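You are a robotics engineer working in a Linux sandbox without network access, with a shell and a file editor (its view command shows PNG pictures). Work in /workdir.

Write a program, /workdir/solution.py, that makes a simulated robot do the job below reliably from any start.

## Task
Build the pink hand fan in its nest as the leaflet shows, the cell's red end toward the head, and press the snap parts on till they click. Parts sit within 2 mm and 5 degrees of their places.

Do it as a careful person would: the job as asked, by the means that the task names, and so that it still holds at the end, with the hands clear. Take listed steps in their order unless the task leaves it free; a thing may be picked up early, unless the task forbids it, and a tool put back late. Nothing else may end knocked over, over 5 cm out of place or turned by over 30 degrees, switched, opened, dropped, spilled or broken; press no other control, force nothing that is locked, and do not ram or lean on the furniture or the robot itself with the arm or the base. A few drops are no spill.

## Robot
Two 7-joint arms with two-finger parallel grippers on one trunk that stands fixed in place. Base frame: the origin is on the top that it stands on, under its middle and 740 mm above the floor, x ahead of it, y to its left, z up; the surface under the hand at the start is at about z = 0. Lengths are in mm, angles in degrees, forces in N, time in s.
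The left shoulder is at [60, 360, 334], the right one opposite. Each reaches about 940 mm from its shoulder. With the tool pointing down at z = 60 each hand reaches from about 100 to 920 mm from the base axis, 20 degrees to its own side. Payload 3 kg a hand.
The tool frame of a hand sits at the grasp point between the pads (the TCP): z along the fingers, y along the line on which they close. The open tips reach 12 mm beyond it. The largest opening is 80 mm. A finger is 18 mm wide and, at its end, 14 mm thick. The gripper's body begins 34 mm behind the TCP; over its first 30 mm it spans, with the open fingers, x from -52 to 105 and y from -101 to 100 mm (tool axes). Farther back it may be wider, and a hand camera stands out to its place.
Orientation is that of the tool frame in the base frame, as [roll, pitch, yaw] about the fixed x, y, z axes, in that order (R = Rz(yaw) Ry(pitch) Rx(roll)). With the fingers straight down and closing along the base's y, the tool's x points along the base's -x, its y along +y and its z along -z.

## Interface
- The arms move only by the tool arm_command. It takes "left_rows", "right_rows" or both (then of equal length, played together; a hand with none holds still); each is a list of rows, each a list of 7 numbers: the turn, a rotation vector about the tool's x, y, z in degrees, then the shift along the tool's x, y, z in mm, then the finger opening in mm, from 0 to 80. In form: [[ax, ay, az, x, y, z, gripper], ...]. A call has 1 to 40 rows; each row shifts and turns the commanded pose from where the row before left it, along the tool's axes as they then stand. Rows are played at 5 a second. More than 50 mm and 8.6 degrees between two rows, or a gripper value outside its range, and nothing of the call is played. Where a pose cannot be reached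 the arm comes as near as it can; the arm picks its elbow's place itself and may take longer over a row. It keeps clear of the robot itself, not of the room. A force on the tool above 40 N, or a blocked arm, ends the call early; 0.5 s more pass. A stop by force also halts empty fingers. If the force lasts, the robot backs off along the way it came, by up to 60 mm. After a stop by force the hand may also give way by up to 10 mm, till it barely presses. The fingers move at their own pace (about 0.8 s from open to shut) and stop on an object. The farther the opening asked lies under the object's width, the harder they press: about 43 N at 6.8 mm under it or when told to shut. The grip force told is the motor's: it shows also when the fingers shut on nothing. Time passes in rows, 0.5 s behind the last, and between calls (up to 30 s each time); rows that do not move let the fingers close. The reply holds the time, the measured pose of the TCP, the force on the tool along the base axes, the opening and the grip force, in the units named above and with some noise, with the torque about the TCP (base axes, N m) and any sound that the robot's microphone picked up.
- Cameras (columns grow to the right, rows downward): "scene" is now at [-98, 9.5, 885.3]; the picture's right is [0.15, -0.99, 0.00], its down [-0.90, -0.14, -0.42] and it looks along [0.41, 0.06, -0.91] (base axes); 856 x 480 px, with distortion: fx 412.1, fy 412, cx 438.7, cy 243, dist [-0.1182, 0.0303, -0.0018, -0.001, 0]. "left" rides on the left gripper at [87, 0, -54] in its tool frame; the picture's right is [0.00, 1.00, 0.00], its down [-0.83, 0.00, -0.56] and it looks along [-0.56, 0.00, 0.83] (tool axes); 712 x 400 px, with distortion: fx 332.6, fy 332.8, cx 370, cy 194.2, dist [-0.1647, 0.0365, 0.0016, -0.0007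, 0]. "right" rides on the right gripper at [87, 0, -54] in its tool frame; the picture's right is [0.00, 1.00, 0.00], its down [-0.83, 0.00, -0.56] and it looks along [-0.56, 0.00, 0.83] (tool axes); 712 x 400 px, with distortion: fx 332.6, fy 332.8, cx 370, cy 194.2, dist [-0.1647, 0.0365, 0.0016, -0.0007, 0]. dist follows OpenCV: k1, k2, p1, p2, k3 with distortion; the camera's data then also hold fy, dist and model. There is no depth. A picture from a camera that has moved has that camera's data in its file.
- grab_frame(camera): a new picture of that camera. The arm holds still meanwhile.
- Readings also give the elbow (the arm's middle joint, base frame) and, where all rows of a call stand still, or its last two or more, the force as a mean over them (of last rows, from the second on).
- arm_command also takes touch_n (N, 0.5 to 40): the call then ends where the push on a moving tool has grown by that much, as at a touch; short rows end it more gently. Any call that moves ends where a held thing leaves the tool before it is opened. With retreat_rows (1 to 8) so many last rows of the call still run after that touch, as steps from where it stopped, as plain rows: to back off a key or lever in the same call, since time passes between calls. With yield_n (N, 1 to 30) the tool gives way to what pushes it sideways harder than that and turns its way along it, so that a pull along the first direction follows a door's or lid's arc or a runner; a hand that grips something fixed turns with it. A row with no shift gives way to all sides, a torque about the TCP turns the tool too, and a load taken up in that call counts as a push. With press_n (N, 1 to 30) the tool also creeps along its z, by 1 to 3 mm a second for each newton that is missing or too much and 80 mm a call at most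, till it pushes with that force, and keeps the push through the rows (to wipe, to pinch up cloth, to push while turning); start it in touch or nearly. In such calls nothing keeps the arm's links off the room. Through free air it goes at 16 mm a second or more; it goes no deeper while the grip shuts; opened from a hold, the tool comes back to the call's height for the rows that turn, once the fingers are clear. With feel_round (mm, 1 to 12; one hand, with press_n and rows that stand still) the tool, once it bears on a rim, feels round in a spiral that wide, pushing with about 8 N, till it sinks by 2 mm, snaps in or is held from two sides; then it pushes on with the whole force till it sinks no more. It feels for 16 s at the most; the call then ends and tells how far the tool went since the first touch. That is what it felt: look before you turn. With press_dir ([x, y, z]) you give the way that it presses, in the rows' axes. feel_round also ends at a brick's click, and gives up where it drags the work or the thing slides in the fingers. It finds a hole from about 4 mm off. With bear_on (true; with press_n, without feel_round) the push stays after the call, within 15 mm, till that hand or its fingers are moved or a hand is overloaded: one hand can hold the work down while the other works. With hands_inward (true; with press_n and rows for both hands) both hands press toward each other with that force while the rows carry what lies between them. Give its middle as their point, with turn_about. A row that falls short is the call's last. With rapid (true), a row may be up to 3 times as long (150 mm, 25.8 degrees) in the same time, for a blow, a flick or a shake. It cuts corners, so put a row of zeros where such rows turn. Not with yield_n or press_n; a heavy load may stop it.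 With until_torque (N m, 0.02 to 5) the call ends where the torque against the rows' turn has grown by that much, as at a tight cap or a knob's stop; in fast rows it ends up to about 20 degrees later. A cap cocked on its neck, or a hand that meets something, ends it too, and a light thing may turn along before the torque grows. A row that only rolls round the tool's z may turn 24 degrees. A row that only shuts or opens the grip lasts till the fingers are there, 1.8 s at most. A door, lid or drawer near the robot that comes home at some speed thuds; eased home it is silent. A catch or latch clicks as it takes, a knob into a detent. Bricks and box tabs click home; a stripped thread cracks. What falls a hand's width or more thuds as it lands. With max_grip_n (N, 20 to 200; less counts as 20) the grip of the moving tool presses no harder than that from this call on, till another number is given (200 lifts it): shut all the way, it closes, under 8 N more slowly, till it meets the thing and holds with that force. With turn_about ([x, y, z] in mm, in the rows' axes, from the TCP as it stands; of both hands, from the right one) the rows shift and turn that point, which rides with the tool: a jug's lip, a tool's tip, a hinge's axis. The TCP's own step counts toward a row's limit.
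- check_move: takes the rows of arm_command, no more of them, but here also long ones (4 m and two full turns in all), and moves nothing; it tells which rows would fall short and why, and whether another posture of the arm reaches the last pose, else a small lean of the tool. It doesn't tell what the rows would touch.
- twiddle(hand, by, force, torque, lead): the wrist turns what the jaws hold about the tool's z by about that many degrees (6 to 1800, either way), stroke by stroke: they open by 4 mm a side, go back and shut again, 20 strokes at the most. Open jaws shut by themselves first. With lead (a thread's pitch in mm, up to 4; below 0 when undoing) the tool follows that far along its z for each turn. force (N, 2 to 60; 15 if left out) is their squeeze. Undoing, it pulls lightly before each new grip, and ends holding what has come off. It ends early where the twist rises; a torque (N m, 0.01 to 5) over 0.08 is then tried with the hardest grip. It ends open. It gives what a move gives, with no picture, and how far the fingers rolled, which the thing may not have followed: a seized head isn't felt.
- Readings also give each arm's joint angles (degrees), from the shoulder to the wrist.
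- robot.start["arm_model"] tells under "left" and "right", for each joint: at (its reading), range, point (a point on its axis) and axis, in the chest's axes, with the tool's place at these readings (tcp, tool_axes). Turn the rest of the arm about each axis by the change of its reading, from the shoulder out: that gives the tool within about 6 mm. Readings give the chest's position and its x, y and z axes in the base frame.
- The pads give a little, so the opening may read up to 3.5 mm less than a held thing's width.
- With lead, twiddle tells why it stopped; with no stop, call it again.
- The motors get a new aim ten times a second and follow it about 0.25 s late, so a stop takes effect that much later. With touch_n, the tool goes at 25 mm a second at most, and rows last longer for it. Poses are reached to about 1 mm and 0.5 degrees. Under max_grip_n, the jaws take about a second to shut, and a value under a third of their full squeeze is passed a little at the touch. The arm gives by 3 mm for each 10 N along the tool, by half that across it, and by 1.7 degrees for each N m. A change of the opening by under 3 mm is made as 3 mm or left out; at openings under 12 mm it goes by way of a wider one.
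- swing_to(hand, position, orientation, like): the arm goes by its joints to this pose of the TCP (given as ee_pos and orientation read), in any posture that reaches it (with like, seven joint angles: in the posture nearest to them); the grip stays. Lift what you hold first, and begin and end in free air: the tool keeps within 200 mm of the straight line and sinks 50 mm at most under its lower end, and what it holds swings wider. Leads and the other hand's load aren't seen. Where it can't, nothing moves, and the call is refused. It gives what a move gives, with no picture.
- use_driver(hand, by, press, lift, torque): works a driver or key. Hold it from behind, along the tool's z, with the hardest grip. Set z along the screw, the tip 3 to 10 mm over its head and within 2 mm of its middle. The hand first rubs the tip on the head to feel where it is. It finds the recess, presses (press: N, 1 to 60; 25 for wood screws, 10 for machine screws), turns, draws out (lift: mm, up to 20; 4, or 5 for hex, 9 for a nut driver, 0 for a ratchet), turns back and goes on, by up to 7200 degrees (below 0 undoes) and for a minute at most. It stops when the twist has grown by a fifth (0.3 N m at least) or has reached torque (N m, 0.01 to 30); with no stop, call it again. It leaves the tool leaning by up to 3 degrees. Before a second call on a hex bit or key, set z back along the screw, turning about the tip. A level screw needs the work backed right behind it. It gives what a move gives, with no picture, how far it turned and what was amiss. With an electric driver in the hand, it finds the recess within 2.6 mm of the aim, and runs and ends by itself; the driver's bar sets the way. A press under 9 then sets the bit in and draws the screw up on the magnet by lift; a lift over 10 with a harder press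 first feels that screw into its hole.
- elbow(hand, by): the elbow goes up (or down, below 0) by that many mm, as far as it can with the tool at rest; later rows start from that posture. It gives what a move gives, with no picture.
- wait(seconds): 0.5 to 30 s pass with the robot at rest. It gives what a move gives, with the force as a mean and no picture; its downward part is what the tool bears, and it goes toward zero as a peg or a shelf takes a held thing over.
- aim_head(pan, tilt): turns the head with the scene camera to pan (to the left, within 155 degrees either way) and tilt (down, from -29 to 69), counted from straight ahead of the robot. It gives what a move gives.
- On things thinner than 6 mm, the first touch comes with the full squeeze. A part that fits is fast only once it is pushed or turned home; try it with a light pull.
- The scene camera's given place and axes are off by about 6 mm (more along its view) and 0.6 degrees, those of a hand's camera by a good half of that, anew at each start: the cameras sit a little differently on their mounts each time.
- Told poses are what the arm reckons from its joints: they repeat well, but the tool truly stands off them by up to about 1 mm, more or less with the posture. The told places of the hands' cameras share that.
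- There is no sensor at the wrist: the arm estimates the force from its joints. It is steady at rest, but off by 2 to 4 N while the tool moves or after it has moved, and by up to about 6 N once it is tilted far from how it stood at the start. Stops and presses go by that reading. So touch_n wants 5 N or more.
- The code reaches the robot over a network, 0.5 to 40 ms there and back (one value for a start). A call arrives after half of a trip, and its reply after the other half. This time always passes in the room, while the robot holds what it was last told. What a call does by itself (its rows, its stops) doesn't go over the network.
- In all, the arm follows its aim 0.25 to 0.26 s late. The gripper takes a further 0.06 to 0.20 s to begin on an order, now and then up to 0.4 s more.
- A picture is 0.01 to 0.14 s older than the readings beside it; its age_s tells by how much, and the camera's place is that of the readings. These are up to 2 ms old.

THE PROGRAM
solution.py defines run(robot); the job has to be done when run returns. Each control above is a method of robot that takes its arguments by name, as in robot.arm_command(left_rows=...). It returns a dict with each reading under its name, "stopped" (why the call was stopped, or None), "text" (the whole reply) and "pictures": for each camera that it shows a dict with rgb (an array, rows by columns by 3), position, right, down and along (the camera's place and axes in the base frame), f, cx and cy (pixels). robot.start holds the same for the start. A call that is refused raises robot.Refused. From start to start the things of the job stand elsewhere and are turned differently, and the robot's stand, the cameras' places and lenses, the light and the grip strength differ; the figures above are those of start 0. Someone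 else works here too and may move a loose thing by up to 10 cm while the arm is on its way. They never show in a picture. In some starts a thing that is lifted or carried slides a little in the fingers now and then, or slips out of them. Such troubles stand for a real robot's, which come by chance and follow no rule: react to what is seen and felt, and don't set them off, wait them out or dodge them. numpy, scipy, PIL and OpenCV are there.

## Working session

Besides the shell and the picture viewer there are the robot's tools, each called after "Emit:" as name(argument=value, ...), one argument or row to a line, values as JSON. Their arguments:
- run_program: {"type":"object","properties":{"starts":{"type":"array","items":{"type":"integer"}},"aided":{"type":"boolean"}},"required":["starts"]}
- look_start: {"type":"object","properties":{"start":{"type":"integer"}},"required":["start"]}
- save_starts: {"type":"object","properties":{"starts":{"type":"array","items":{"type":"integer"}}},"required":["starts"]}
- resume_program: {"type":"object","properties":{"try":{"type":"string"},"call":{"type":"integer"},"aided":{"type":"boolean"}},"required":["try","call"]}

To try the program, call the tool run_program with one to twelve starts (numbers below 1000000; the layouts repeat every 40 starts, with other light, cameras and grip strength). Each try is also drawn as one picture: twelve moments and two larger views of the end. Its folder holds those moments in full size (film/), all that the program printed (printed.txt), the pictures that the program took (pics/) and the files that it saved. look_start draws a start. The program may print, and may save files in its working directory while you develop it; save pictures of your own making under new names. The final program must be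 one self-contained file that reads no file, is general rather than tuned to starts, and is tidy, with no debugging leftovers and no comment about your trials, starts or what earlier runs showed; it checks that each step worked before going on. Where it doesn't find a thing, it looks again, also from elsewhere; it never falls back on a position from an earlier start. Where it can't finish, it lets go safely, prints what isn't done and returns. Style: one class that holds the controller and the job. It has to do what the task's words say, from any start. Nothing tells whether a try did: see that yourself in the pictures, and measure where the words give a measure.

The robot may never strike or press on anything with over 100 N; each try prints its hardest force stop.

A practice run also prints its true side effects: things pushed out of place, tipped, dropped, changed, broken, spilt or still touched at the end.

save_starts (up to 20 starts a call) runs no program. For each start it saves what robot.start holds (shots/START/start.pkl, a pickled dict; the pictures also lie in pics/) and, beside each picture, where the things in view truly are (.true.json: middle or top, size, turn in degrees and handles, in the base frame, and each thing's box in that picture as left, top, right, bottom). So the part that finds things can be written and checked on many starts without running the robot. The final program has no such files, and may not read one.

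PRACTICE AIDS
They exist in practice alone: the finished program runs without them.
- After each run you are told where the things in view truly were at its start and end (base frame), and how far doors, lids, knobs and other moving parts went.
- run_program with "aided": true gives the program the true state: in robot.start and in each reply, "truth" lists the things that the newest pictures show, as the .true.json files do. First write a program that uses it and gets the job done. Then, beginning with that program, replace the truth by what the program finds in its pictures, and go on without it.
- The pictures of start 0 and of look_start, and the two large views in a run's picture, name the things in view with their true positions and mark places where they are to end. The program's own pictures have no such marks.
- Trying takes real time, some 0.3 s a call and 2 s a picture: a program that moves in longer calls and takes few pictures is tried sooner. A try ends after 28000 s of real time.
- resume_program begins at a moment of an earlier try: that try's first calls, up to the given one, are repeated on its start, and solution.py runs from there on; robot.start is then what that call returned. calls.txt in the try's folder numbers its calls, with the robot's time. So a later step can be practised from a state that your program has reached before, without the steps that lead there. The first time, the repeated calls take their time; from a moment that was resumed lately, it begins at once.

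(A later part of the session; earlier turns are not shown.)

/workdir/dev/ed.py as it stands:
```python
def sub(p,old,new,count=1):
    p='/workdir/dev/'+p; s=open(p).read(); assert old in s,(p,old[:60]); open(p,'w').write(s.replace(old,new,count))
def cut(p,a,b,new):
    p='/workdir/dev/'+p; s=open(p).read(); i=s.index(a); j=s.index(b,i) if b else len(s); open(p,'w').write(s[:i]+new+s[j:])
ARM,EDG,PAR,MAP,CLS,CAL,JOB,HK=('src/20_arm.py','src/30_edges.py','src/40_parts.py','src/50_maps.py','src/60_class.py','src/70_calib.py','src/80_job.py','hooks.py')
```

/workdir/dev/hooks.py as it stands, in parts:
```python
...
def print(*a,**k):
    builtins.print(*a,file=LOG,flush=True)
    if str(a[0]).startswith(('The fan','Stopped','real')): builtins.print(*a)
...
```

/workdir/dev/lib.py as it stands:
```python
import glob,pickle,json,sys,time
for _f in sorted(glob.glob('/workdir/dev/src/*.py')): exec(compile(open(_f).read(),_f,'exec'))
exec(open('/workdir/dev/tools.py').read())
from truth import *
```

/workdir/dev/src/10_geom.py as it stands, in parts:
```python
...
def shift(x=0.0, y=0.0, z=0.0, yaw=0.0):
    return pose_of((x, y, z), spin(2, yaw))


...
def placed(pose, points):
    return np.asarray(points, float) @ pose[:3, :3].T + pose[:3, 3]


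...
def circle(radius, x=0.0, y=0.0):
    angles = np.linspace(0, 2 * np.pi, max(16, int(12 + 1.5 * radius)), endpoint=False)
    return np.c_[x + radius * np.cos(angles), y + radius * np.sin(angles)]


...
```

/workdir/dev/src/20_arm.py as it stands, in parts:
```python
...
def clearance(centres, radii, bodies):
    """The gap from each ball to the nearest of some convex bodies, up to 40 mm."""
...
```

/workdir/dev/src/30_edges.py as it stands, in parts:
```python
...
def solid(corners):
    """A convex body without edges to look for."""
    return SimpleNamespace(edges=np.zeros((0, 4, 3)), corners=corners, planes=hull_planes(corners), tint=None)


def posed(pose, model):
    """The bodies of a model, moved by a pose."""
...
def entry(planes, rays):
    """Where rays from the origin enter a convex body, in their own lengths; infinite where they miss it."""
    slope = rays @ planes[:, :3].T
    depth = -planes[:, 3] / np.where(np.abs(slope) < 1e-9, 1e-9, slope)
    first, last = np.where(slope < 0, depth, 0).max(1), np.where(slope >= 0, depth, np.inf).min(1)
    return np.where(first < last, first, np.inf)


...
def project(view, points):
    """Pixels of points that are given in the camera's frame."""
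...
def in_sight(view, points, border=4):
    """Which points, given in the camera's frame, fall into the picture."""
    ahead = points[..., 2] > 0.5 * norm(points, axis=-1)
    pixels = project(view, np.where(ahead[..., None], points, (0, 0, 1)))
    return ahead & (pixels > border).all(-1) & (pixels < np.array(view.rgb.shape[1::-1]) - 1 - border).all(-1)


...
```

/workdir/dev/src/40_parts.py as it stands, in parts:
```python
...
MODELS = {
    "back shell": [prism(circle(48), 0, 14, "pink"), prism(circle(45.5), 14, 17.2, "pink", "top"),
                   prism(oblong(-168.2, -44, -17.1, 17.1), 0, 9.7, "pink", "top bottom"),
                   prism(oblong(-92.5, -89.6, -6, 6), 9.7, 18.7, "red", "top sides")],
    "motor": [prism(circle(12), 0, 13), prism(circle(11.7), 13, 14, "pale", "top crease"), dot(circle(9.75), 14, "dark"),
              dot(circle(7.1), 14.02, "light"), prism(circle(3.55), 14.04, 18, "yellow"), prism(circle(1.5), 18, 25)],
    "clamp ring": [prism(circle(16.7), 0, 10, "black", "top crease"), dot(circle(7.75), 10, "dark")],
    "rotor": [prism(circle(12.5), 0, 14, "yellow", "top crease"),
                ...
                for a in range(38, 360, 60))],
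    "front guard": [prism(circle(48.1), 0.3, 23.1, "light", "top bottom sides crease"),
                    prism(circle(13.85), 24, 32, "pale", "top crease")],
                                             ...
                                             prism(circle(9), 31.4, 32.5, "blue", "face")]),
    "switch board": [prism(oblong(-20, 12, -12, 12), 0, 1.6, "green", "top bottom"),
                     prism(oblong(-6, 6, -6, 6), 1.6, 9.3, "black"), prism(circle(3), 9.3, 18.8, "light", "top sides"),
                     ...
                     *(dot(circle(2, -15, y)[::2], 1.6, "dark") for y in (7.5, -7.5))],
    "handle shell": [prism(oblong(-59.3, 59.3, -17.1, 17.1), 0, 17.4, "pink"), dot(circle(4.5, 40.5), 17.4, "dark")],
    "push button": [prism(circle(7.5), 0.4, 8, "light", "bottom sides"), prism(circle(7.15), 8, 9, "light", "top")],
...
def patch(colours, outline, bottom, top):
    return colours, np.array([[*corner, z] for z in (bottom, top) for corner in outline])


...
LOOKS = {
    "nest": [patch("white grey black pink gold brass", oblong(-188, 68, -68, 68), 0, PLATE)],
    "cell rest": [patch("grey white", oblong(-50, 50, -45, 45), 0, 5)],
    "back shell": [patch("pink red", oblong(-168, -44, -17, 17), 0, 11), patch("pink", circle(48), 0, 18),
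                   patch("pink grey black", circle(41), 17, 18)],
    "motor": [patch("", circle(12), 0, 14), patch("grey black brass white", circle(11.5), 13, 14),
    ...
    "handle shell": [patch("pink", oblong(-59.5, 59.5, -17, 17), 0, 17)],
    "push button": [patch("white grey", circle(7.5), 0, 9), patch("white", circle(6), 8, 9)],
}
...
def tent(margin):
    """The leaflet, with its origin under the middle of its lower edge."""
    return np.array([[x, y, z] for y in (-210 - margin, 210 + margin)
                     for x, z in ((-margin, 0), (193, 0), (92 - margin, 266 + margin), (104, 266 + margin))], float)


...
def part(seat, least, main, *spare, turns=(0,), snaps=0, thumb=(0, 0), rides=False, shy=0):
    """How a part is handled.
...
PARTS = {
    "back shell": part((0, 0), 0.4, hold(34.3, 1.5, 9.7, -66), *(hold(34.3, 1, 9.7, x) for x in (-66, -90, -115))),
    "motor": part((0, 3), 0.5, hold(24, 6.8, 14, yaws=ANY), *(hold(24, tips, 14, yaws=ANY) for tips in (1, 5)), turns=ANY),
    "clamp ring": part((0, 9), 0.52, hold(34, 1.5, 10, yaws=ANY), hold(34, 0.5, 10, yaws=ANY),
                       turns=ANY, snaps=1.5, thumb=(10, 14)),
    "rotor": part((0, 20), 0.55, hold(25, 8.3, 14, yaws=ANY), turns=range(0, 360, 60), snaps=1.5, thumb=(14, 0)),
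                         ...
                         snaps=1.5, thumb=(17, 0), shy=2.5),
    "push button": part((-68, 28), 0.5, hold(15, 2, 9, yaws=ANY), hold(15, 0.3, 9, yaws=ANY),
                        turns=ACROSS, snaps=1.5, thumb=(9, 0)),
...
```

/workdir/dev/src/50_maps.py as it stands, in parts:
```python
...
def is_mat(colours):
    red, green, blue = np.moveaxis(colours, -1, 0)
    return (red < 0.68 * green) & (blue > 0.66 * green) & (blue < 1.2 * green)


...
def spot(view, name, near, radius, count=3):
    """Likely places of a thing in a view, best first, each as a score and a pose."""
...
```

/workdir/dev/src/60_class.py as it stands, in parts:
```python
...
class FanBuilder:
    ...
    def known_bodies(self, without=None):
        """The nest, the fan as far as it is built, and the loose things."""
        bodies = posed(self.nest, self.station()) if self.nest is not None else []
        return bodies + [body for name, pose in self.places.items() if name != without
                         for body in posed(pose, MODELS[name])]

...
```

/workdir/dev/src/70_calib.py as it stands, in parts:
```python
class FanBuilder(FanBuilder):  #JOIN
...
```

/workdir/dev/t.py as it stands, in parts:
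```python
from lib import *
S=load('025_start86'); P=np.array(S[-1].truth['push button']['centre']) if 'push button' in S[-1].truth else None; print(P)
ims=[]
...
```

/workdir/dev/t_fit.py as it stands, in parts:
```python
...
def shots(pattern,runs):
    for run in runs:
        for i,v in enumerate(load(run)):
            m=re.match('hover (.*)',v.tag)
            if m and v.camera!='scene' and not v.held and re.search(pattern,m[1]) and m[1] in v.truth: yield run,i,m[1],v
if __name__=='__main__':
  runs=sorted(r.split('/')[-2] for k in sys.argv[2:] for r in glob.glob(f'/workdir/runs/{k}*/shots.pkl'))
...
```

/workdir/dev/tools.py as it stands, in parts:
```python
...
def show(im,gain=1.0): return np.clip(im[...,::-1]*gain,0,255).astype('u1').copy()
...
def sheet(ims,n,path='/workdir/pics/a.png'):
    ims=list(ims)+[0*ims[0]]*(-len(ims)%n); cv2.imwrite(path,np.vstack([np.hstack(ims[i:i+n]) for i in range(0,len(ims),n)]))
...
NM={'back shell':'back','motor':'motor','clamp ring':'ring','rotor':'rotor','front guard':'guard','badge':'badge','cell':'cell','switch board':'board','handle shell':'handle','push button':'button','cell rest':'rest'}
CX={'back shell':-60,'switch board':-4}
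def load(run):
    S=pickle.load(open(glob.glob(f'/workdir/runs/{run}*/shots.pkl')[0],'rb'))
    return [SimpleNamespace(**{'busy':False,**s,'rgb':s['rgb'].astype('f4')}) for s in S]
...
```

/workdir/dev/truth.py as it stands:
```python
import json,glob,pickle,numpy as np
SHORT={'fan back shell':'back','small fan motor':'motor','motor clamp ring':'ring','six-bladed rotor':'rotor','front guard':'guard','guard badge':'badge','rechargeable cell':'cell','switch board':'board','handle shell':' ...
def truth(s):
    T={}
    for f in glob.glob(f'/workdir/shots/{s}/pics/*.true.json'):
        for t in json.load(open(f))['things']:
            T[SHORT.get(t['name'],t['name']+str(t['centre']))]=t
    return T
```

View /workdir/pics/a.png

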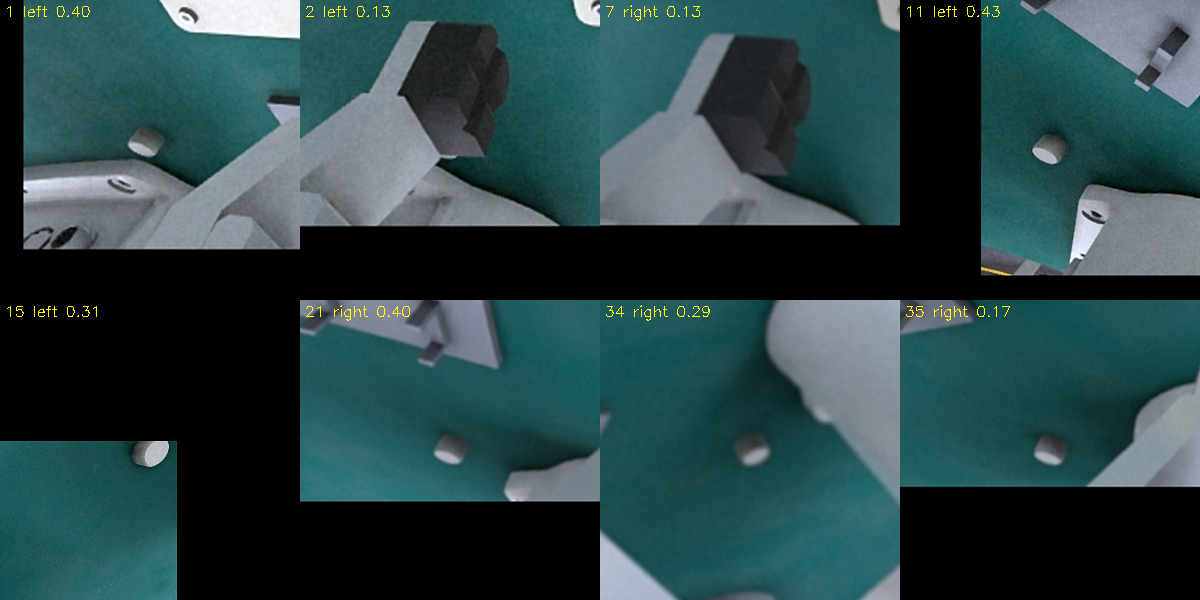

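```bash
cd /workdir/dev; cat > t_det.py <<'E'
# t_det.py scene|hand NAMES(comma) : true scores and best false scores in saved views
from lib import *
def centre(name,p): return placed(p,(CX.get(name,0),0,0))[:2]
def cases(kind):
    for d in sorted(glob.glob('/workdir/runs/0[2-9]*/shots.pkl')):
        r=d.split('/')[-2]; S=load(r); first=True
        if not S or not hasattr(S[0],'leaflet'): continue
        for i,v in enumerate(S):
            if kind=='scene' and v.camera=='scene' and first: first=False; yield r,i,v
            if kind=='hand' and v.camera!='scene' and v.tag.startswith(('scene','hover')) and not v.held: yield r,i,v
if __name__=='__main__':
  kind=sys.argv[1]; names=[k for k in NM if NM[k] in sys.argv[2].split(',') or sys.argv[2]=='all']; R={k:[] for k in names}; F={k:[] for k in names}
  if len(sys.argv)>3: exec(open(sys.argv[3]).read())
  for r,i,v in cases(kind):
    b=FanBuilder.__new__(FanBuilder); b.nest=v.nest; b.fan=v.fan; b.built=v.built; b.room=v.room
    true={k:shift(*t['centre'][:2],0,t['yaw']+90)@shift(-CX.get(k,0)) for k,t in v.truth.items() if k in MODELS and k not in v.built}
    if kind=='scene':
        lf=posed(inv(v.pose)@v.leaflet,[solid(tent(8))]); v.covers=v.covers+lf
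    for k in names:
        if k in v.built or k not in true: continue
        c=np.r_[centre(k,true[k]),0]; p=placed(inv(v.pose),c)
        if kind=='hand' and (not in_sight(v,p,40) or norm(p)>350 or min(entry(x.planes,p[None]+[[-8,0,0],[8,0,0],[0,8,0],[0,-8,0]]).min() for x in v.covers)<1): continue
        s=spot(v,k,true[k][:3,3],10,1)[0][0]; R[k].append((round(float(s),2),r[4+5:],i))
        if kind=='scene':
            order=["back shell","front guard","rotor","badge","handle shell","cell rest","clamp ring","motor","push button","cell","switch board"]
            b.places={o:true[o] for o in order[:order.index(k)] if o in true}; taken=[] if k in PARTS and PARTS[k].rides else b.known_bodies()
            f=[(s,p) for s,p in spot(v,k,placed(v.nest,(-110,0,0)),520,4) if norm(centre(k,p)-c[:2])>25 and clearance(np.r_[centre(k,p),2][None],0.0,taken+b.room)[0]>0]
            if f: F[k].append((round(float(f[0][0]),2),round(float(f[0][0]-s),2),r[9:],f[0][1][:2,3].round().astype(int).tolist()))
  for k in names:
    a=sorted(R[k]); print(k,PARTS[k].least if k in PARTS else .6,len(a),'pct',np.percentile([x[0] for x in a],[5,25,50]).round(2),'low',a[:6])
    if F[k]: print('    false',sorted(F[k])[::-1][:5],'median',np.median([x[0] for x in F[k]]))
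E
(python t_det.py scene button,motor,ring,board > /tmp/p1 2>&1 & python t_det.py hand all > /tmp/p2 2>&1; wait); cat /tmp/p1 /tmp/p2
```

```text
motor 0.5 35 pct [0.11 0.7  0.79] low [(0.0, '107', 5), (0.0, '67', 5), (0.16, '110', 10), (0.17, '70', 10), (0.35, '116', 10), (0.6, '48', 12)]
    false [(0.79, 0.01, '49', [393, -278]), (0.44, -0.29, '113', [520, -345]), (0.44, -0.4, '119', [311, -360]), (0.43, -0.26, '44', [299, -276]), (0.42, -0.38, '59', [395, -308])] median 0.37
clamp ring 0.52 35 pct [0.68 0.74 0.79] low [(0.11, '58', 10), (0.65, '52', 12), (0.69, '119', 10), (0.7, '62', 10), (0.71, '116', 10), (0.71, '59', 10)]
    false [(0.48, -0.25, '86', [77, -4]), (0.48, -0.32, '40', [75, 14]), (0.48, -0.33, '48', [88, 18]), (0.47, 0.36, '58', [76, 31]), (0.47, -0.18, '52', [91, 26])] median 0.46
switch board 0.3 35 pct [0.49 0.62 0.66] low [(0.09, '81', 5), (0.48, '101', 9), (0.5, '69', 10), (0.59, '49', 12), (0.6, '107', 5), (0.6, '72', 10)]
    false [(0.48, -0.13, '44', [331, -344]), (0.31, -0.41, '114', [255, -174]), (0.28, -0.38, '56', [235, 0]), (0.22, -0.42, '52', [-73, 458]), (0.21, -0.46, '55', [-201, 372])] median 0.2
push button 0.5 35 pct [0.56 0.7  0.73] low [(0.25, '44', 12), (0.46, '86', 10), (0.6, '108', 10), (0.66, '111', 10), (0.68, '42', 12), (0.68, '55', 10)]
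    false [(0.48, -0.18, '111', [-11, -452]), (0.48, -0.29, '48', [398, -350]), (0.47, -0.26, '119', [-3, -462]), (0.47, -0.31, '53', [-5, -455]), (0.46, 0.21, '44', [-19, -462])] median 0.445
back shell 0.4 53 pct [0.31 0.52 0.53] low [(0.24, '51', 13), (0.29, '64', 11), (0.3, '66', 14), (0.32, '72', 15), (0.36, '101', 10), (0.38, '45', 14)]
motor 0.5 70 pct [0.31 0.8  0.87] low [(0.1, '110', 21), (0.1, '110', 26), (0.1, '70', 20), (0.1, '70', 25), (0.57, '111', 17), (0.62, '116', 21)]
clamp ring 0.52 92 pct [0.57 0.72 0.85] low [(0.5, '58', 12), (0.51, '63', 18), (0.52, '62', 19), (0.53, '40', 13), (0.56, '52', 15), (0.58, '114', 13)]
rotor 0.55 68 pct [0.5  0.73 0.95] low [(0.4, '52', 18), (0.41, '86', 18), (0.46, '111', 12), (0.48, '58', 23), (0.53, '81', 7), (0.55, '48', 19)]
front guard 0.53 53 pct [0.37 0.77 0.8 ] low [(0.25, '113', 20), (0.28, '107', 9), (0.35, '45', 18), (0.38, '101', 14), (0.4, '52', 19), (0.44, '49', 16)]
badge 0.68 96 pct [0.61 0.92 0.96] low [(0.41, '63', 11), (0.49, '119', 12), (0.51, '42', 32), (0.6, '48', 31), (0.61, '63', 13), (0.61, '63', 14)]
cell 0.42 160 pct [0.52 0.73 0.77] low [(0.27, '53', 15), (0.38, '45', 33), (0.38, '66', 12), (0.39, '69', 12), (0.4, '90', 19), (0.46, '43', 20)]
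switch board 0.3 163 pct [0.5  0.7  0.78] low [(0.14, '67', 30), (0.26, '43', 26), (0.26, '62', 34), (0.28, '108', 13), (0.44, '63', 18), (0.47, '110', 12)]
handle shell 0.55 91 pct [0.48 0.67 0.82] low [(0.36, '53', 20), (0.36, '59', 15), (0.38, '116', 12), (0.38, '66', 14), (0.47, '108', 20), (0.48, '53', 33)]
push button 0.5 149 pct [0.43 0.54 0.6 ] low [(0.14, '44', 14), (0.35, '72', 48), (0.36, '72', 38), (0.37, '72', 13), (0.37, '86', 50), (0.39, '59', 14)]
cell rest 0.6 85 pct [0.37 0.45 0.51] low [(0.3, '62', 34), (0.33, '59', 12), (0.34, '42', 14), (0.36, '40', 46), (0.37, '40', 14), (0.37, '53', 13)]
```

```bash
cd /workdir/dev; cat > /tmp/v1.py <<'E'
LOOKS['push button']=[patch("white grey black", circle(7.5), 0, 9), patch("white grey", circle(6.5), 8, 9), patch("white", circle(3), 8, 9)]
E
cat > /tmp/v2.py <<'E'
import lib
_cs=colour_shares
def colour_shares2(colours):
    mat=is_mat(colours).astype(np.float32)
    light=cv2.GaussianBlur(mat*colours[...,1],(0,0),5)+0.05*92
    light/=cv2.GaussianBlur(mat,(0,0),5)+0.05
    return _cs(colours*np.clip(92/light,1,1.8)[...,None])
lib.colour_shares=colour_shares2
LOOKS['push button']=[patch("white grey black", circle(7.5), 0, 9), patch("white", circle(6), 8, 9)]
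E
cat > /tmp/v3.py <<'E'
LOOKS['push button']=[patch("white grey black", circle(7.5), 0, 9), patch("white grey", circle(6), 8, 9)]
E
for v in 1 2 3; do echo V$v; (python t_det.py scene button /tmp/v$v.py > /tmp/p1 2>&1 & python t_det.py hand button /tmp/v$v.py > /tmp/p2 2>&1; wait); cat /tmp/p1 /tmp/p2; done
```

```text
V1
push button 0.5 35 pct [0.82 0.9  0.91] low [(0.45, '44', 12), (0.72, '86', 10), (0.86, '108', 10), (0.87, '111', 10), (0.89, '40', 12), (0.89, '55', 10)]
    false [(0.6, -0.34, '48', [396, -350]), (0.52, 0.06, '44', [171, -258]), (0.52, -0.39, '59', [391, -130]), (0.51, -0.21, '86', [-9, -446]), (0.51, -0.36, '111', [-11, -452])] median 0.48
push button 0.5 149 pct [0.71 0.79 0.83] low [(0.22, '44', 14), (0.53, '59', 14), (0.61, '43', 36), (0.62, '72', 38), (0.63, '59', 25), (0.63, '72', 13)]
V2
push button 0.5 35 pct [0.79 0.82 0.84] low [(0.36, '44', 12), (0.78, '86', 10), (0.79, '108', 10), (0.8, '111', 10), (0.8, '55', 10), (0.81, '40', 12)]
    false [(0.53, 0.17, '44', [167, -258]), (0.51, -0.36, '48', [396, -350]), (0.5, -0.36, '50', [514, 606]), (0.49, -0.32, '40', [-9, 454]), (0.48, -0.32, '111', [-11, -452])] median 0.45
push button 0.5 149 pct [0.68 0.78 0.8 ] low [(0.22, '44', 14), (0.52, '59', 14), (0.6, '59', 25), (0.6, '72', 13), (0.6, '72', 38), (0.61, '43', 36)]
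V3
push button 0.5 35 pct [0.9  0.95 0.97] low [(0.51, '44', 12), (0.86, '86', 10), (0.91, '108', 10), (0.92, '111', 10), (0.93, '40', 12), (0.93, '62', 10)]
    false [(0.71, -0.27, '48', [396, -350]), (0.61, 0.09, '44', [169, -258]), (0.6, -0.36, '52', [475, -206]), (0.6, -0.37, '59', [391, -132]), (0.59, -0.37, '101', [353, 46])] median 0.52
push button 0.5 149 pct [0.75 0.87 0.9 ] low [(0.3, '44', 14), (0.57, '59', 14), (0.66, '59', 25), (0.67, '43', 36), (0.7, '72', 13), (0.71, '72', 38)]
```

```bash
cd /workdir/dev; python - <<'E'
from ed import *
sub(PAR,'''[patch("white grey", circle(7.5), 0, 9), patch("white", circle(6), 8, 9)]''','''[patch("white grey black", circle(7.5), 0, 9), patch("white grey", circle(6), 8, 9)]''')
E
sed -i '$d' /tmp/v2.py; (python t_det.py scene all  > /tmp/p1 2>&1 & python t_det.py scene all /tmp/v2.py > /tmp/p2 2>&1; wait); cut -c1-200 /tmp/p1; echo; cut -c1-200 /tmp/p2;  python t_det.py hand all /tmp/v2.py | cut -c1-150
cat > t.py <<'E'
from lib import *
ims=[]
for r,i,k in (('022_start44',12,'push button'),('022_start44',14,'push button'),('024_start58',10,'clamp ring'),('025_start116',10,'motor'),('025_start107',5,'motor'),('025_start81',5,'switch board'),('022_start49',12,'motor'),('024_start59',14,'push button')):
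    v=load(r)[i]; P=np.array(v.truth[k]['centre']); p=placed(inv(v.pose),P)
    c=project(v,p); sc=300/(2*70*v.focal[0]/p[2]); M=np.array([[sc,0,150-sc*c[0]],[0,sc,150-sc*c[1]]]); im=cv2.warpAffine(show(v.rgb,1.0),M,(300,300),flags=cv2.INTER_CUBIC)
    cv2.putText(im,f'{r[9:]} {k} {P[:2]}',(4,16),0,.5,(0,255,255),1); ims.append(im)
sheet(ims[:8],4)
E
python t.py
```

```text
back shell 0.4 35 pct [0.51 0.76 0.78] low [(0.1, '50', 6), (0.36, '81', 5), (0.57, '45', 11), (0.62, '107', 5), (0.64, '101', 9), (0.68, '67', 5)]
    false [(0.57, -0.0, '45', [315, 552]), (0.38, -0.37, '62', [189, 158]), (0.36, -0.44, '59', [429, 384]), (0.35, -0.42, '53', [573, 377]), (0.35, -0.43, '44', [37, 194])] median 0.32
motor 0.5 35 pct [0.11 0.7  0.79] low [(0.0, '107', 5), (0.0, '67', 5), (0.16, '110', 10), (0.17, '70', 10), (0.35, '116', 10), (0.6, '48', 12)]
    false [(0.79, 0.01, '49', [393, -278]), (0.44, -0.29, '113', [520, -345]), (0.44, -0.4, '119', [311, -360]), (0.43, -0.26, '44', [299, -276]), (0.42, -0.38, '59', [395, -308])] median 0.37
clamp ring 0.52 35 pct [0.68 0.74 0.79] low [(0.11, '58', 10), (0.65, '52', 12), (0.69, '119', 10), (0.7, '62', 10), (0.71, '116', 10), (0.71, '59', 10)]
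    false [(0.48, -0.25, '86', [77, -4]), (0.48, -0.32, '40', [75, 14]), (0.48, -0.33, '48', [88, 18]), (0.47, 0.36, '58', [76, 31]), (0.47, -0.18, '52', [91, 26])] median 0.46
rotor 0.55 35 pct [0.85 0.94 0.95] low [(0.63, '49', 12), (0.8, '116', 10), (0.87, '44', 12), (0.88, '113', 10), (0.91, '48', 12), (0.93, '52', 12)]
    false [(0.93, 0.3, '49', [529, -262]), (0.55, -0.4, '45', [407, -4]), (0.53, -0.34, '44', [291, -244]), (0.52, -0.45, '58', [476, -365]), (0.49, -0.45, '59', [425, -320])] median 0.4
front guard 0.53 35 pct [0.64 0.77 0.81] low [(0.51, '50', 6), (0.62, '53', 12), (0.65, '62', 10), (0.66, '67', 5), (0.7, '107', 5), (0.74, '45', 11)]
    false [(0.53, -0.13, '62', [281, -142]), (0.53, -0.3, '52', [297, -222]), (0.52, -0.33, '58', [278, -219]), (0.51, 0.0, '50', [232, -82]), (0.51, -0.29, '64', [293, -34])] median 0.5
badge 0.68 35 pct [0.87 0.96 0.97] low [(0.57, '50', 6), (0.74, '63', 10), (0.93, '62', 10), (0.94, '86', 10), (0.95, '111', 10), (0.95, '51', 12)]
    false [(0.65, -0.33, '59', [421, -360]), (0.64, -0.33, '101', [583, 14]), (0.63, -0.34, '66', [459, -415]), (0.61, -0.35, '48', [500, -454]), (0.6, -0.14, '63', [580, -296])] median 0.54
cell 0.42 35 pct [0.45 0.74 0.89] low [(0.02, '101', 9), (0.13, '86', 10), (0.58, '42', 12), (0.61, '49', 12), (0.68, '55', 10), (0.69, '43', 12)]
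    false [(0.37, -0.44, '114', [441, 132]), (0.22, -0.46, '55', [473, 232]), (0.21, -0.48, '43', [487, 256]), (0.21, -0.6, '48', [510, -92]), (0.2, -0.72, '110', [495, 20])] median 0.17
switch board 0.3 35 pct [0.49 0.62 0.66] low [(0.09, '81', 5), (0.48, '101', 9), (0.5, '69', 10), (0.59, '49', 12), (0.6, '107', 5), (0.6, '72', 10)]
    false [(0.48, -0.13, '44', [331, -344]), (0.31, -0.41, '114', [255, -174]), (0.28, -0.38, '56', [235, 0]), (0.22, -0.42, '52', [-73, 458]), (0.21, -0.46, '55', [-201, 372])] median 0.2
handle shell 0.55 35 pct [0.02 0.74 0.76] low [(0.02, '101', 9), (0.02, '107', 5), (0.02, '67', 5), (0.02, '81', 5), (0.67, '114', 10), (0.73, '55', 10)]
    false [(0.68, -0.08, '116', [323, 90]), (0.55, -0.27, '119', [91, 108]), (0.54, -0.27, '86', [247, 214]), (0.53, -0.25, '42', [603, 398]), (0.53, -0.26, '113', [304, 141])] median 0.53
push button 0.5 35 pct [0.9  0.95 0.97] low [(0.51, '44', 12), (0.86, '86', 10), (0.91, '108', 10), (0.92, '111', 10), (0.93, '40', 12), (0.93, '62', 10)]
    false [(0.71, -0.27, '48', [396, -350]), (0.61, 0.09, '44', [169, -258]), (0.6, -0.36, '52', [475, -206]), (0.6, -0.37, '59', [391, -132]), (0.59, -0.37, '101', [353, 46])] median 0.52
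cell rest 0.6 35 pct [0.84 0.88 0.9 ] low [(0.74, '113', 10), (0.83, '107', 5), (0.84, '40', 12), (0.84, '67', 5), (0.86, '44', 12), (0.86, '59', 10)]

back shell 0.4 35 pct [0.51 0.76 0.78] low [(0.1, '50', 6), (0.36, '81', 5), (0.57, '45', 11), (0.62, '107', 5), (0.64, '101', 9), (0.69, '67', 5)]
    false [(0.57, -0.0, '45', [313, 552]), (0.38, -0.37, '62', [189, 158]), (0.35, -0.44, '59', [429, 384]), (0.34, -0.43, '53', [573, 377]), (0.34, -0.44, '44', [37, 194])] median 0.32
motor 0.5 35 pct [0.11 0.68 0.75] low [(0.0, '107', 5), (0.0, '67', 5), (0.16, '110', 10), (0.17, '70', 10), (0.35, '116', 10), (0.6, '48', 12)]
    false [(0.78, 0.01, '49', [393, -278]), (0.44, -0.27, '113', [520, -345]), (0.44, -0.28, '119', [311, -360]), (0.43, -0.2, '44', [299, -276]), (0.42, -0.31, '59', [395, -308])] median 0.36
clamp ring 0.52 35 pct [0.56 0.62 0.65] low [(0.11, '58', 10), (0.55, '111', 10), (0.56, '101', 9), (0.56, '72', 10), (0.57, '62', 10), (0.6, '44', 12)]
    false [(0.46, -0.15, '86', [77, -2]), (0.46, -0.2, '43', [79, -8]), (0.45, -0.16, '119', [83, -20]), (0.45, -0.19, '66', [73, -25]), (0.45, -0.19, '48', [88, -12])] median 0.42
rotor 0.55 35 pct [0.85 0.94 0.95] low [(0.63, '49', 12), (0.8, '116', 10), (0.87, '44', 12), (0.88, '113', 10), (0.91, '48', 12), (0.93, '52', 12)]
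    false [(0.93, 0.3, '49', [529, -262]), (0.55, -0.4, '45', [407, -4]), (0.53, -0.34, '44', [291, -244]), (0.52, -0.45, '58', [476, -365]), (0.5, -0.45, '59', [425, -320])] median 0.395
front guard 0.53 35 pct [0.65 0.8  0.84] low [(0.52, '50', 6), (0.62, '53', 12), (0.66, '62', 10), (0.72, '67', 5), (0.77, '107', 5), (0.78, '45', 11)]
    false [(0.53, -0.14, '62', [281, -142]), (0.53, -0.32, '52', [297, -222]), (0.52, -0.35, '58', [278, -219]), (0.51, -0.01, '50', [232, -82]), (0.51, -0.32, '64', [293, -34])] median 0.5
badge 0.68 35 pct [0.87 0.95 0.97] low [(0.58, '50', 6), (0.74, '63', 10), (0.93, '62', 10), (0.94, '86', 10), (0.95, '111', 10), (0.95, '48', 12)]
    false [(0.65, -0.33, '59', [421, -360]), (0.64, -0.33, '101', [583, 14]), (0.63, -0.34, '66', [459, -415]), (0.61, -0.34, '48', [500, -454]), (0.6, -0.14, '63', [580, -296])] median 0.54
cell 0.42 35 pct [0.44 0.74 0.89] low [(0.02, '101', 9), (0.12, '86', 10), (0.58, '42', 12), (0.61, '49', 12), (0.68, '55', 10), (0.69, '43', 12)]
    false [(0.37, -0.44, '114', [441, 134]), (0.22, -0.46, '55', [473, 232]), (0.21, -0.48, '43', [487, 256]), (0.21, -0.61, '48', [510, -92]), (0.2, -0.72, '110', [495, 20])] median 0.17
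switch board 0.3 35 pct [0.51 0.62 0.66] low [(0.08, '81', 5), (0.5, '101', 9), (0.51, '69', 10), (0.59, '49', 12), (0.6, '107', 5), (0.6, '72', 10)]
    false [(0.48, -0.14, '44', [331, -344]), (0.31, -0.41, '114', [255, -174]), (0.28, -0.39, '56', [235, 0]), (0.21, -0.43, '52', [-73, 458]), (0.2, -0.45, '119', [-149, -52])] median 0.19
handle shell 0.55 35 pct [0.02 0.73 0.75] low [(0.02, '101', 9), (0.02, '107', 5), (0.02, '67', 5), (0.02, '81', 5), (0.67, '114', 10), (0.72, '55', 10)]
    false [(0.68, -0.07, '116', [323, 90]), (0.54, -0.26, '119', [91, 108]), (0.53, -0.26, '86', [247, 214]), (0.52, -0.24, '42', [603, 398]), (0.52, -0.26, '45', [441, 610])] median 0.52
push button 0.5 35 pct [0.91 0.95 0.97] low [(0.51, '44', 12), (0.89, '86', 10), (0.92, '108', 10), (0.92, '111', 10), (0.93, '40', 12), (0.93, '62', 10)]
    false [(0.71, -0.27, '48', [396, -350]), (0.63, 0.12, '44', [169, -258]), (0.61, -0.35, '52', [475, -206]), (0.6, -0.36, '101', [353, 46]), (0.6, -0.37, '59', [391, -132])] median 0.52
cell rest 0.6 35 pct [0.84 0.89 0.9 ] low [(0.75, '113', 10), (0.83, '107', 5), (0.84, '40', 12), (0.85, '67', 5), (0.86, '59', 10), (0.87, '49', 12)]
    false [(0.43, -0.44, '59', [429, -462]), (0.41, -0.48, '81', [423, -58])] median 0.42
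back shell 0.4 53 pct [0.31 0.52 0.53] low [(0.24, '51', 13), (0.29, '64', 11), (0.3, '66', 14), (0.32, '72', 15), (0.36, '101', 10), (0.38, '45', 14)
motor 0.5 70 pct [0.3  0.77 0.83] low [(0.1, '110', 21), (0.1, '110', 26), (0.1, '70', 20), (0.1, '70', 25), (0.55, '111', 17), (0.59, '116', 21)]
clamp ring 0.52 92 pct [0.44 0.56 0.66] low [(0.4, '51', 23), (0.42, '114', 13), (0.42, '58', 22), (0.43, '62', 19), (0.44, '40', 13), (0.44, '58', 12
rotor 0.55 68 pct [0.5  0.73 0.95] low [(0.4, '52', 18), (0.41, '86', 18), (0.46, '111', 12), (0.48, '58', 23), (0.53, '81', 7), (0.55, '48', 19)]
front guard 0.53 53 pct [0.37 0.81 0.84] low [(0.25, '113', 20), (0.28, '107', 9), (0.35, '45', 18), (0.39, '101', 14), (0.41, '52', 19), (0.45, '49',
badge 0.68 96 pct [0.61 0.92 0.96] low [(0.41, '63', 11), (0.49, '119', 12), (0.5, '42', 32), (0.6, '48', 31), (0.61, '63', 13), (0.61, '63', 14)]
cell 0.42 160 pct [0.52 0.73 0.77] low [(0.27, '53', 15), (0.38, '45', 33), (0.38, '66', 12), (0.39, '69', 12), (0.4, '90', 19), (0.46, '43', 20)]
switch board 0.3 163 pct [0.5  0.71 0.78] low [(0.14, '67', 30), (0.26, '62', 34), (0.27, '43', 26), (0.29, '108', 13), (0.44, '63', 18), (0.48, '110'
handle shell 0.55 91 pct [0.48 0.66 0.81] low [(0.36, '53', 20), (0.36, '59', 15), (0.38, '116', 12), (0.39, '66', 14), (0.47, '108', 20), (0.49, '53'
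push button 0.5 149 pct [0.75 0.88 0.9 ] low [(0.32, '44', 14), (0.58, '59', 14), (0.66, '59', 25), (0.68, '43', 36), (0.71, '72', 13), (0.71, '72', 3
cell rest 0.6 85 pct [0.38 0.46 0.53] low [(0.3, '62', 34), (0.34, '42', 14), (0.34, '59', 12), (0.37, '40', 14), (0.38, '53', 13), (0.38, '90', 28)]
```

View /workdir/pics/a.png

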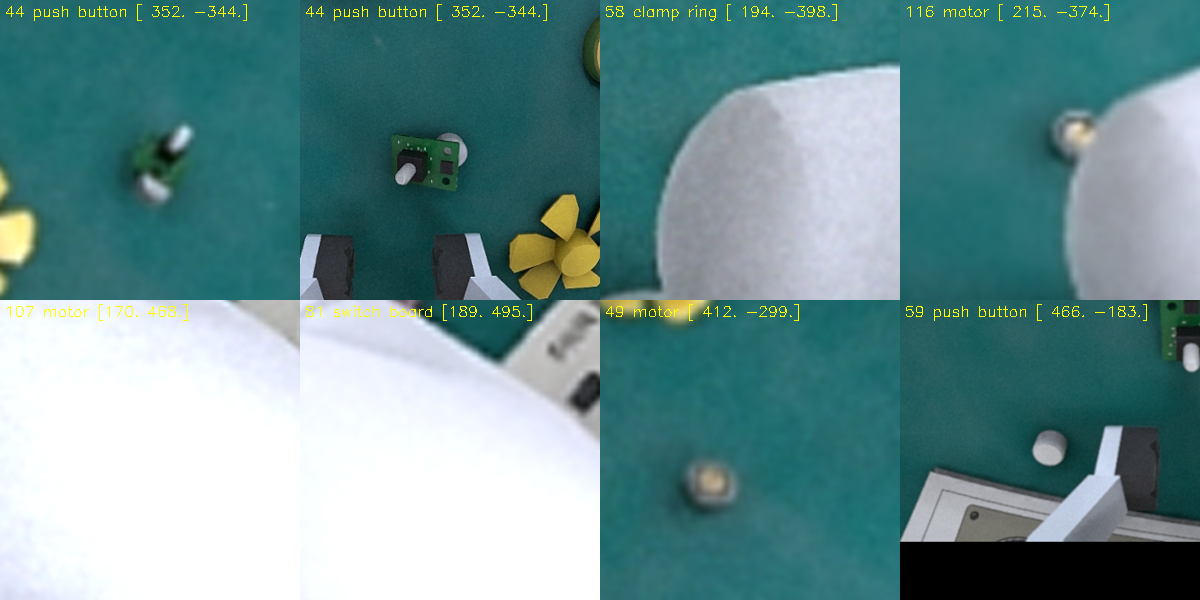

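```bash
cd /workdir/dev; python - <<'E'
from ed import *
sub(PAR,'"push button": part((-68, 28), 0.5,','"push button": part((-68, 28), 0.62,')
E
cat > t.py <<'E'
from lib import *
import re
for d in sorted(glob.glob('/workdir/runs/02[2-5]*/log.txt')):
    r=d.split('/')[-2]; L=[l for l in open(d) if l.startswith('survey')]
    if not L: continue
    S=load(r); v=[x for x in S if x.camera=='scene'][0]; T={k.split()[-1] if k!='handle shell' else 'h':(k,t) for k,t in v.truth.items()}; E=[]; seen=False
    for n,x,y in re.findall(r'(\w+)\((-?\d+),(-?\d+)\)',L[0]):
        if n in ('shell','board','cell'): continue
        if n in T: E.append(np.r_[int(x),int(y)]-np.array(T[n][1]['centre'][:2]))
    print(r,np.round(norm(E,axis=1)).astype(int))
E
python t.py
```

```text
022_start40 [1 1 2 1 1 1 2]
022_start42 [2 1 1 1 2 1 1]
022_start43 [1 2 1 1 2 1 1]
022_start44 [2 1 1 1 1 2]
022_start45 [2 3 0 1 2 1 1]
022_start48 [2 2 2 2 1 1 1]
022_start49 [3 3 0 1 0 3 2]
022_start50 [6 4 5 4]
022_start51 [1 0 2 1 1 1 2]
022_start52 [2 2 1 1 2 1 2]
022_start53 [3 1 1 1 2 0 2]
024_start55 [2 1 2 1 5 1 3]
024_start56 [1 2 2 1 1 1 1]
024_start58 [6 4 3 2 1 4]
024_start59 [3 4 2 0 2 1 1]
024_start62 [3 1 1 1 1 1 1]
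024_start63 [3 1 1 1 3 2 1]
024_start64 [1 1 3 1 2 1 2]
024_start66 [1 1 1 1 1 0 1]
024_start67 [1 1 2 1 3 1]
024_start69 [3 1 1 1 2 3 0]
024_start70 [1 0 2 1 2 0]
024_start72 [2 0 1 2 1 1 2]
025_start101 [0 1 0 1 1 1 2]
025_start107 [1 3 1 1 2 1]
025_start108 [3 1 1 1 2 1 2]
025_start110 [1 3 1 1 1 1]
025_start111 [1 1 0 1 1 1 1]
025_start113 [2 1 1 2 2 2 0]
025_start114 [1 1 0 1 2 2 1]
025_start116 [3 2 1 1 2 2]
025_start119 [1 1 0 1 1 1 2]
025_start81 [4 1 2 1 0 3 1]
025_start86 [2 1 3 1 1 0]
025_start90 [2 1 1 1 1 0 1]
```

```bash
cd /workdir/dev; ./tl 025 113 "^survey" 45 170; cat > t.py <<'E'
from lib import *
S=load('025_start113'); ims=[]
for i,v in enumerate(S):
    if v.tag=='hover cell' and len(ims)<4:
        t=v.truth['cell rest']; P=np.array(t['centre']); p=placed(inv(v.pose),P); print(i,t,v.truth['cell'],v.places.get('cell rest'))
        c=project(v,p); sc=600/(2*85*v.focal[0]/p[2]); M=np.array([[sc,0,300-sc*c[0]],[0,sc,300-sc*c[1]]]); im=cv2.warpAffine(show(v.rgb,1.2),M,(600,600),flags=cv2.INTER_CUBIC); ims.append(im)
sheet(ims,2)
E
python t.py | cut -c1-400 | head -8
```

```text
survey 38 shell(126,151) guard(406,87) rotor(528,-383) badge(478,-231) shell(312,169) rest(214,-235) ring(398,-231) motor(280,47) button(378,-311) cell(212,-267) board(32
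 handy? motor [280.  47.] 0 ('right', 81, np.True_)
--- move aside cell {'only_if_askew': True}
 grip cell None 1.1
 fit cell [ 210.07 -265.75    3.3 ] 86 tilt 1 0.97 105
 grip cell None 0.7
 fit cell [ 210.12 -266.18    3.12] 86 tilt 0 0.97 105
 grip cell None 0.7
 fit cell [ 210.16 -265.94    3.43] 86 tilt 1 0.95 103
 grip cell None 0.8
--- move aside switch board {'only_if_askew': True}
 grip switch board ('right', 216, 'aside', 27, -83, 0, '', '', [-40, 18, 31, 148, 151, -19, -79]) 0.1
 fit switch board [ 318.15 -547.85   -0.  ] -160 tilt 0 0.23 13
 fit switch board [ 350.31 -533.56    7.49] 30 tilt 18 0.21 12
 unsure switch board False
 search switch board
survey 58 shell(126,151) guard(406,87) rotor(528,-383) badge(478,-231) shell(312,169) rest(214,-235) ring(398,-231) motor(280,47) button(378,-311) cell(212,-267) board(37
 search -> True
 grip switch board ('right', 231, 'aside', 21, 93, 12, '', '', [-32, 6, 0, 162, -61, 11, -65]) 2.5
 fit switch board [ 374.88 -522.18   -0.  ] -64 tilt 0 0.93 66
 grip switch board ('right', 180, 'aside', 21, 96, 12, '', '', [-28, 6, -4, 162, -62, 10, -67]) 2.2
===== back shell 64 125.9
 grip back shell ('right', 149, 'direct', 49.3, 88, 0, '', '', [77, 17, 5, 146, -4, 17, -3]) 0.2
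 fit back shell [124.83 152.18   0.03] 88 tilt 0 0.83 122
 grip back shell ('right', 75, 'direct', 49.3, 88, 0, '', '', [74, 17, 7, 146, -7, 17, -1]) 0.1
 gripped [ 0.03 -0.07 -0.15  0.05] ('TRUE', [-4.6, 0.2, 4.3], 0, 0)
 take True 78 33.2 44.1
 slide True [0. 0. 0.] [0.57 0.57 0.57 0.57] ('TRUE', [-4.3, -0.2, 3.7], 0, 0)
 fan [-0.02  0.09  0.04 -0.04] [0. 0. 0.]
 lower -0.0 [[0.5, -0.3, -0.0], [0.2, -0.6, 0.5], [0.7, -0.0, 3.0]] [0.3 0.6 3.2] 87
 press False -0.0/4 -0.1/5 -0.1/11 -0.2/12 -0.3/17 -0.5/6 [ 0.17 -0.05]
 insert True ([353.0, -70.0, 20.0], [10.0, 30.0], -90.0, 0)
===== motor 95 166.9
 grip motor ('right', 14, 'direct', 39, 20, 0, '', '', [63, 17, -1, 144, 1, 19, 41]) 1.0
 fit motor [279.23  46.78  -0.  ] 0 tilt 0 0.91 142
 grip motor ('right', 8, 'direct', 39, 20, 0, '', '', [63, 17, -1, 144, 1, 19, 41]) 0.8
 gripped [ 0.06 -0.03 -0.13  0.  ] ('TRUE', [1.3, -0.3, 6.5], 0, -16)
 take True 108 22.0 44.0
 slide True [0. 0. 0.] [0.69 0.69 0.69 0.69] ('TRUE', [1.0, -0.3, 6.9], 0, -16)
 fan [-0.23 -0.04  0.14 -0.01] [-0.49  0.4   0.07]
 lower -0.5 [[-0.1, -0.4, 0.1], [0.0, -0.4, -0.6], [0.3, -0.0, 2.5]] [-1.2  2.   3.3] 116
 press False -0.5/5 -0.5/8 -0.6/11 -0.5/14 -0.5/17 -0.7/4 [ 0.45 -0.42]
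 insert True ([413.0, -71.0, 25.0], [13.0, 38.0], -106.0, 0)
===== clamp ring 124 201.1
 grip clamp ring ('right', 11, 'direct', 49, -20, 0, '', '', [20, 8, 0, 162, 0, 10, 41]) 0.9
11 {'name': 'cell rest', 'centre': [213.0, -237.0, 9.0], 'size': [90.0, 100.0, 18.0], 'yaw': -105.0, 'tilt': 0, 'foot_top_z': [0.0, 18.0]} {'name': 'rechargeable cell', 'centre': [210.0, -264.0, 14.0], 'size': [18.0, 65.0, 18.0], 'yaw': -5.0, 'tilt': 79, 'foot_top_z': [3.0, 25.0]} [[  -0.97   -0.23    0.    214.16]
 [   0.23   -0.97    0.   -235.31]
 [   0.      0.      1.     -0.04]
 [   0.      0.      0.      1.  ]]
12 {'name': 'cell rest', 'centre': [213.0, -237.0, 9.0], 'size': [90.0, 100.0, 18.0], 'yaw': -105.0, 'tilt': 0, 'foot_top_z': [0.0, 18.0]} {'name': 'rechargeable cell', 'centre': [210.0, -264.0, 14.0], 'size': [18.0, 65.0, 18.0], 'yaw': -5.0, 'tilt': 79, 'foot_top_z': [3.0, 25.0]} [[  -0.97   -0.26    0.    212.79]
 [   0.26   -0.97    0.   -236.42]
 [   0.      0.      1.     -0.04]
 [   0.      0.      0.      1.  ]]
```

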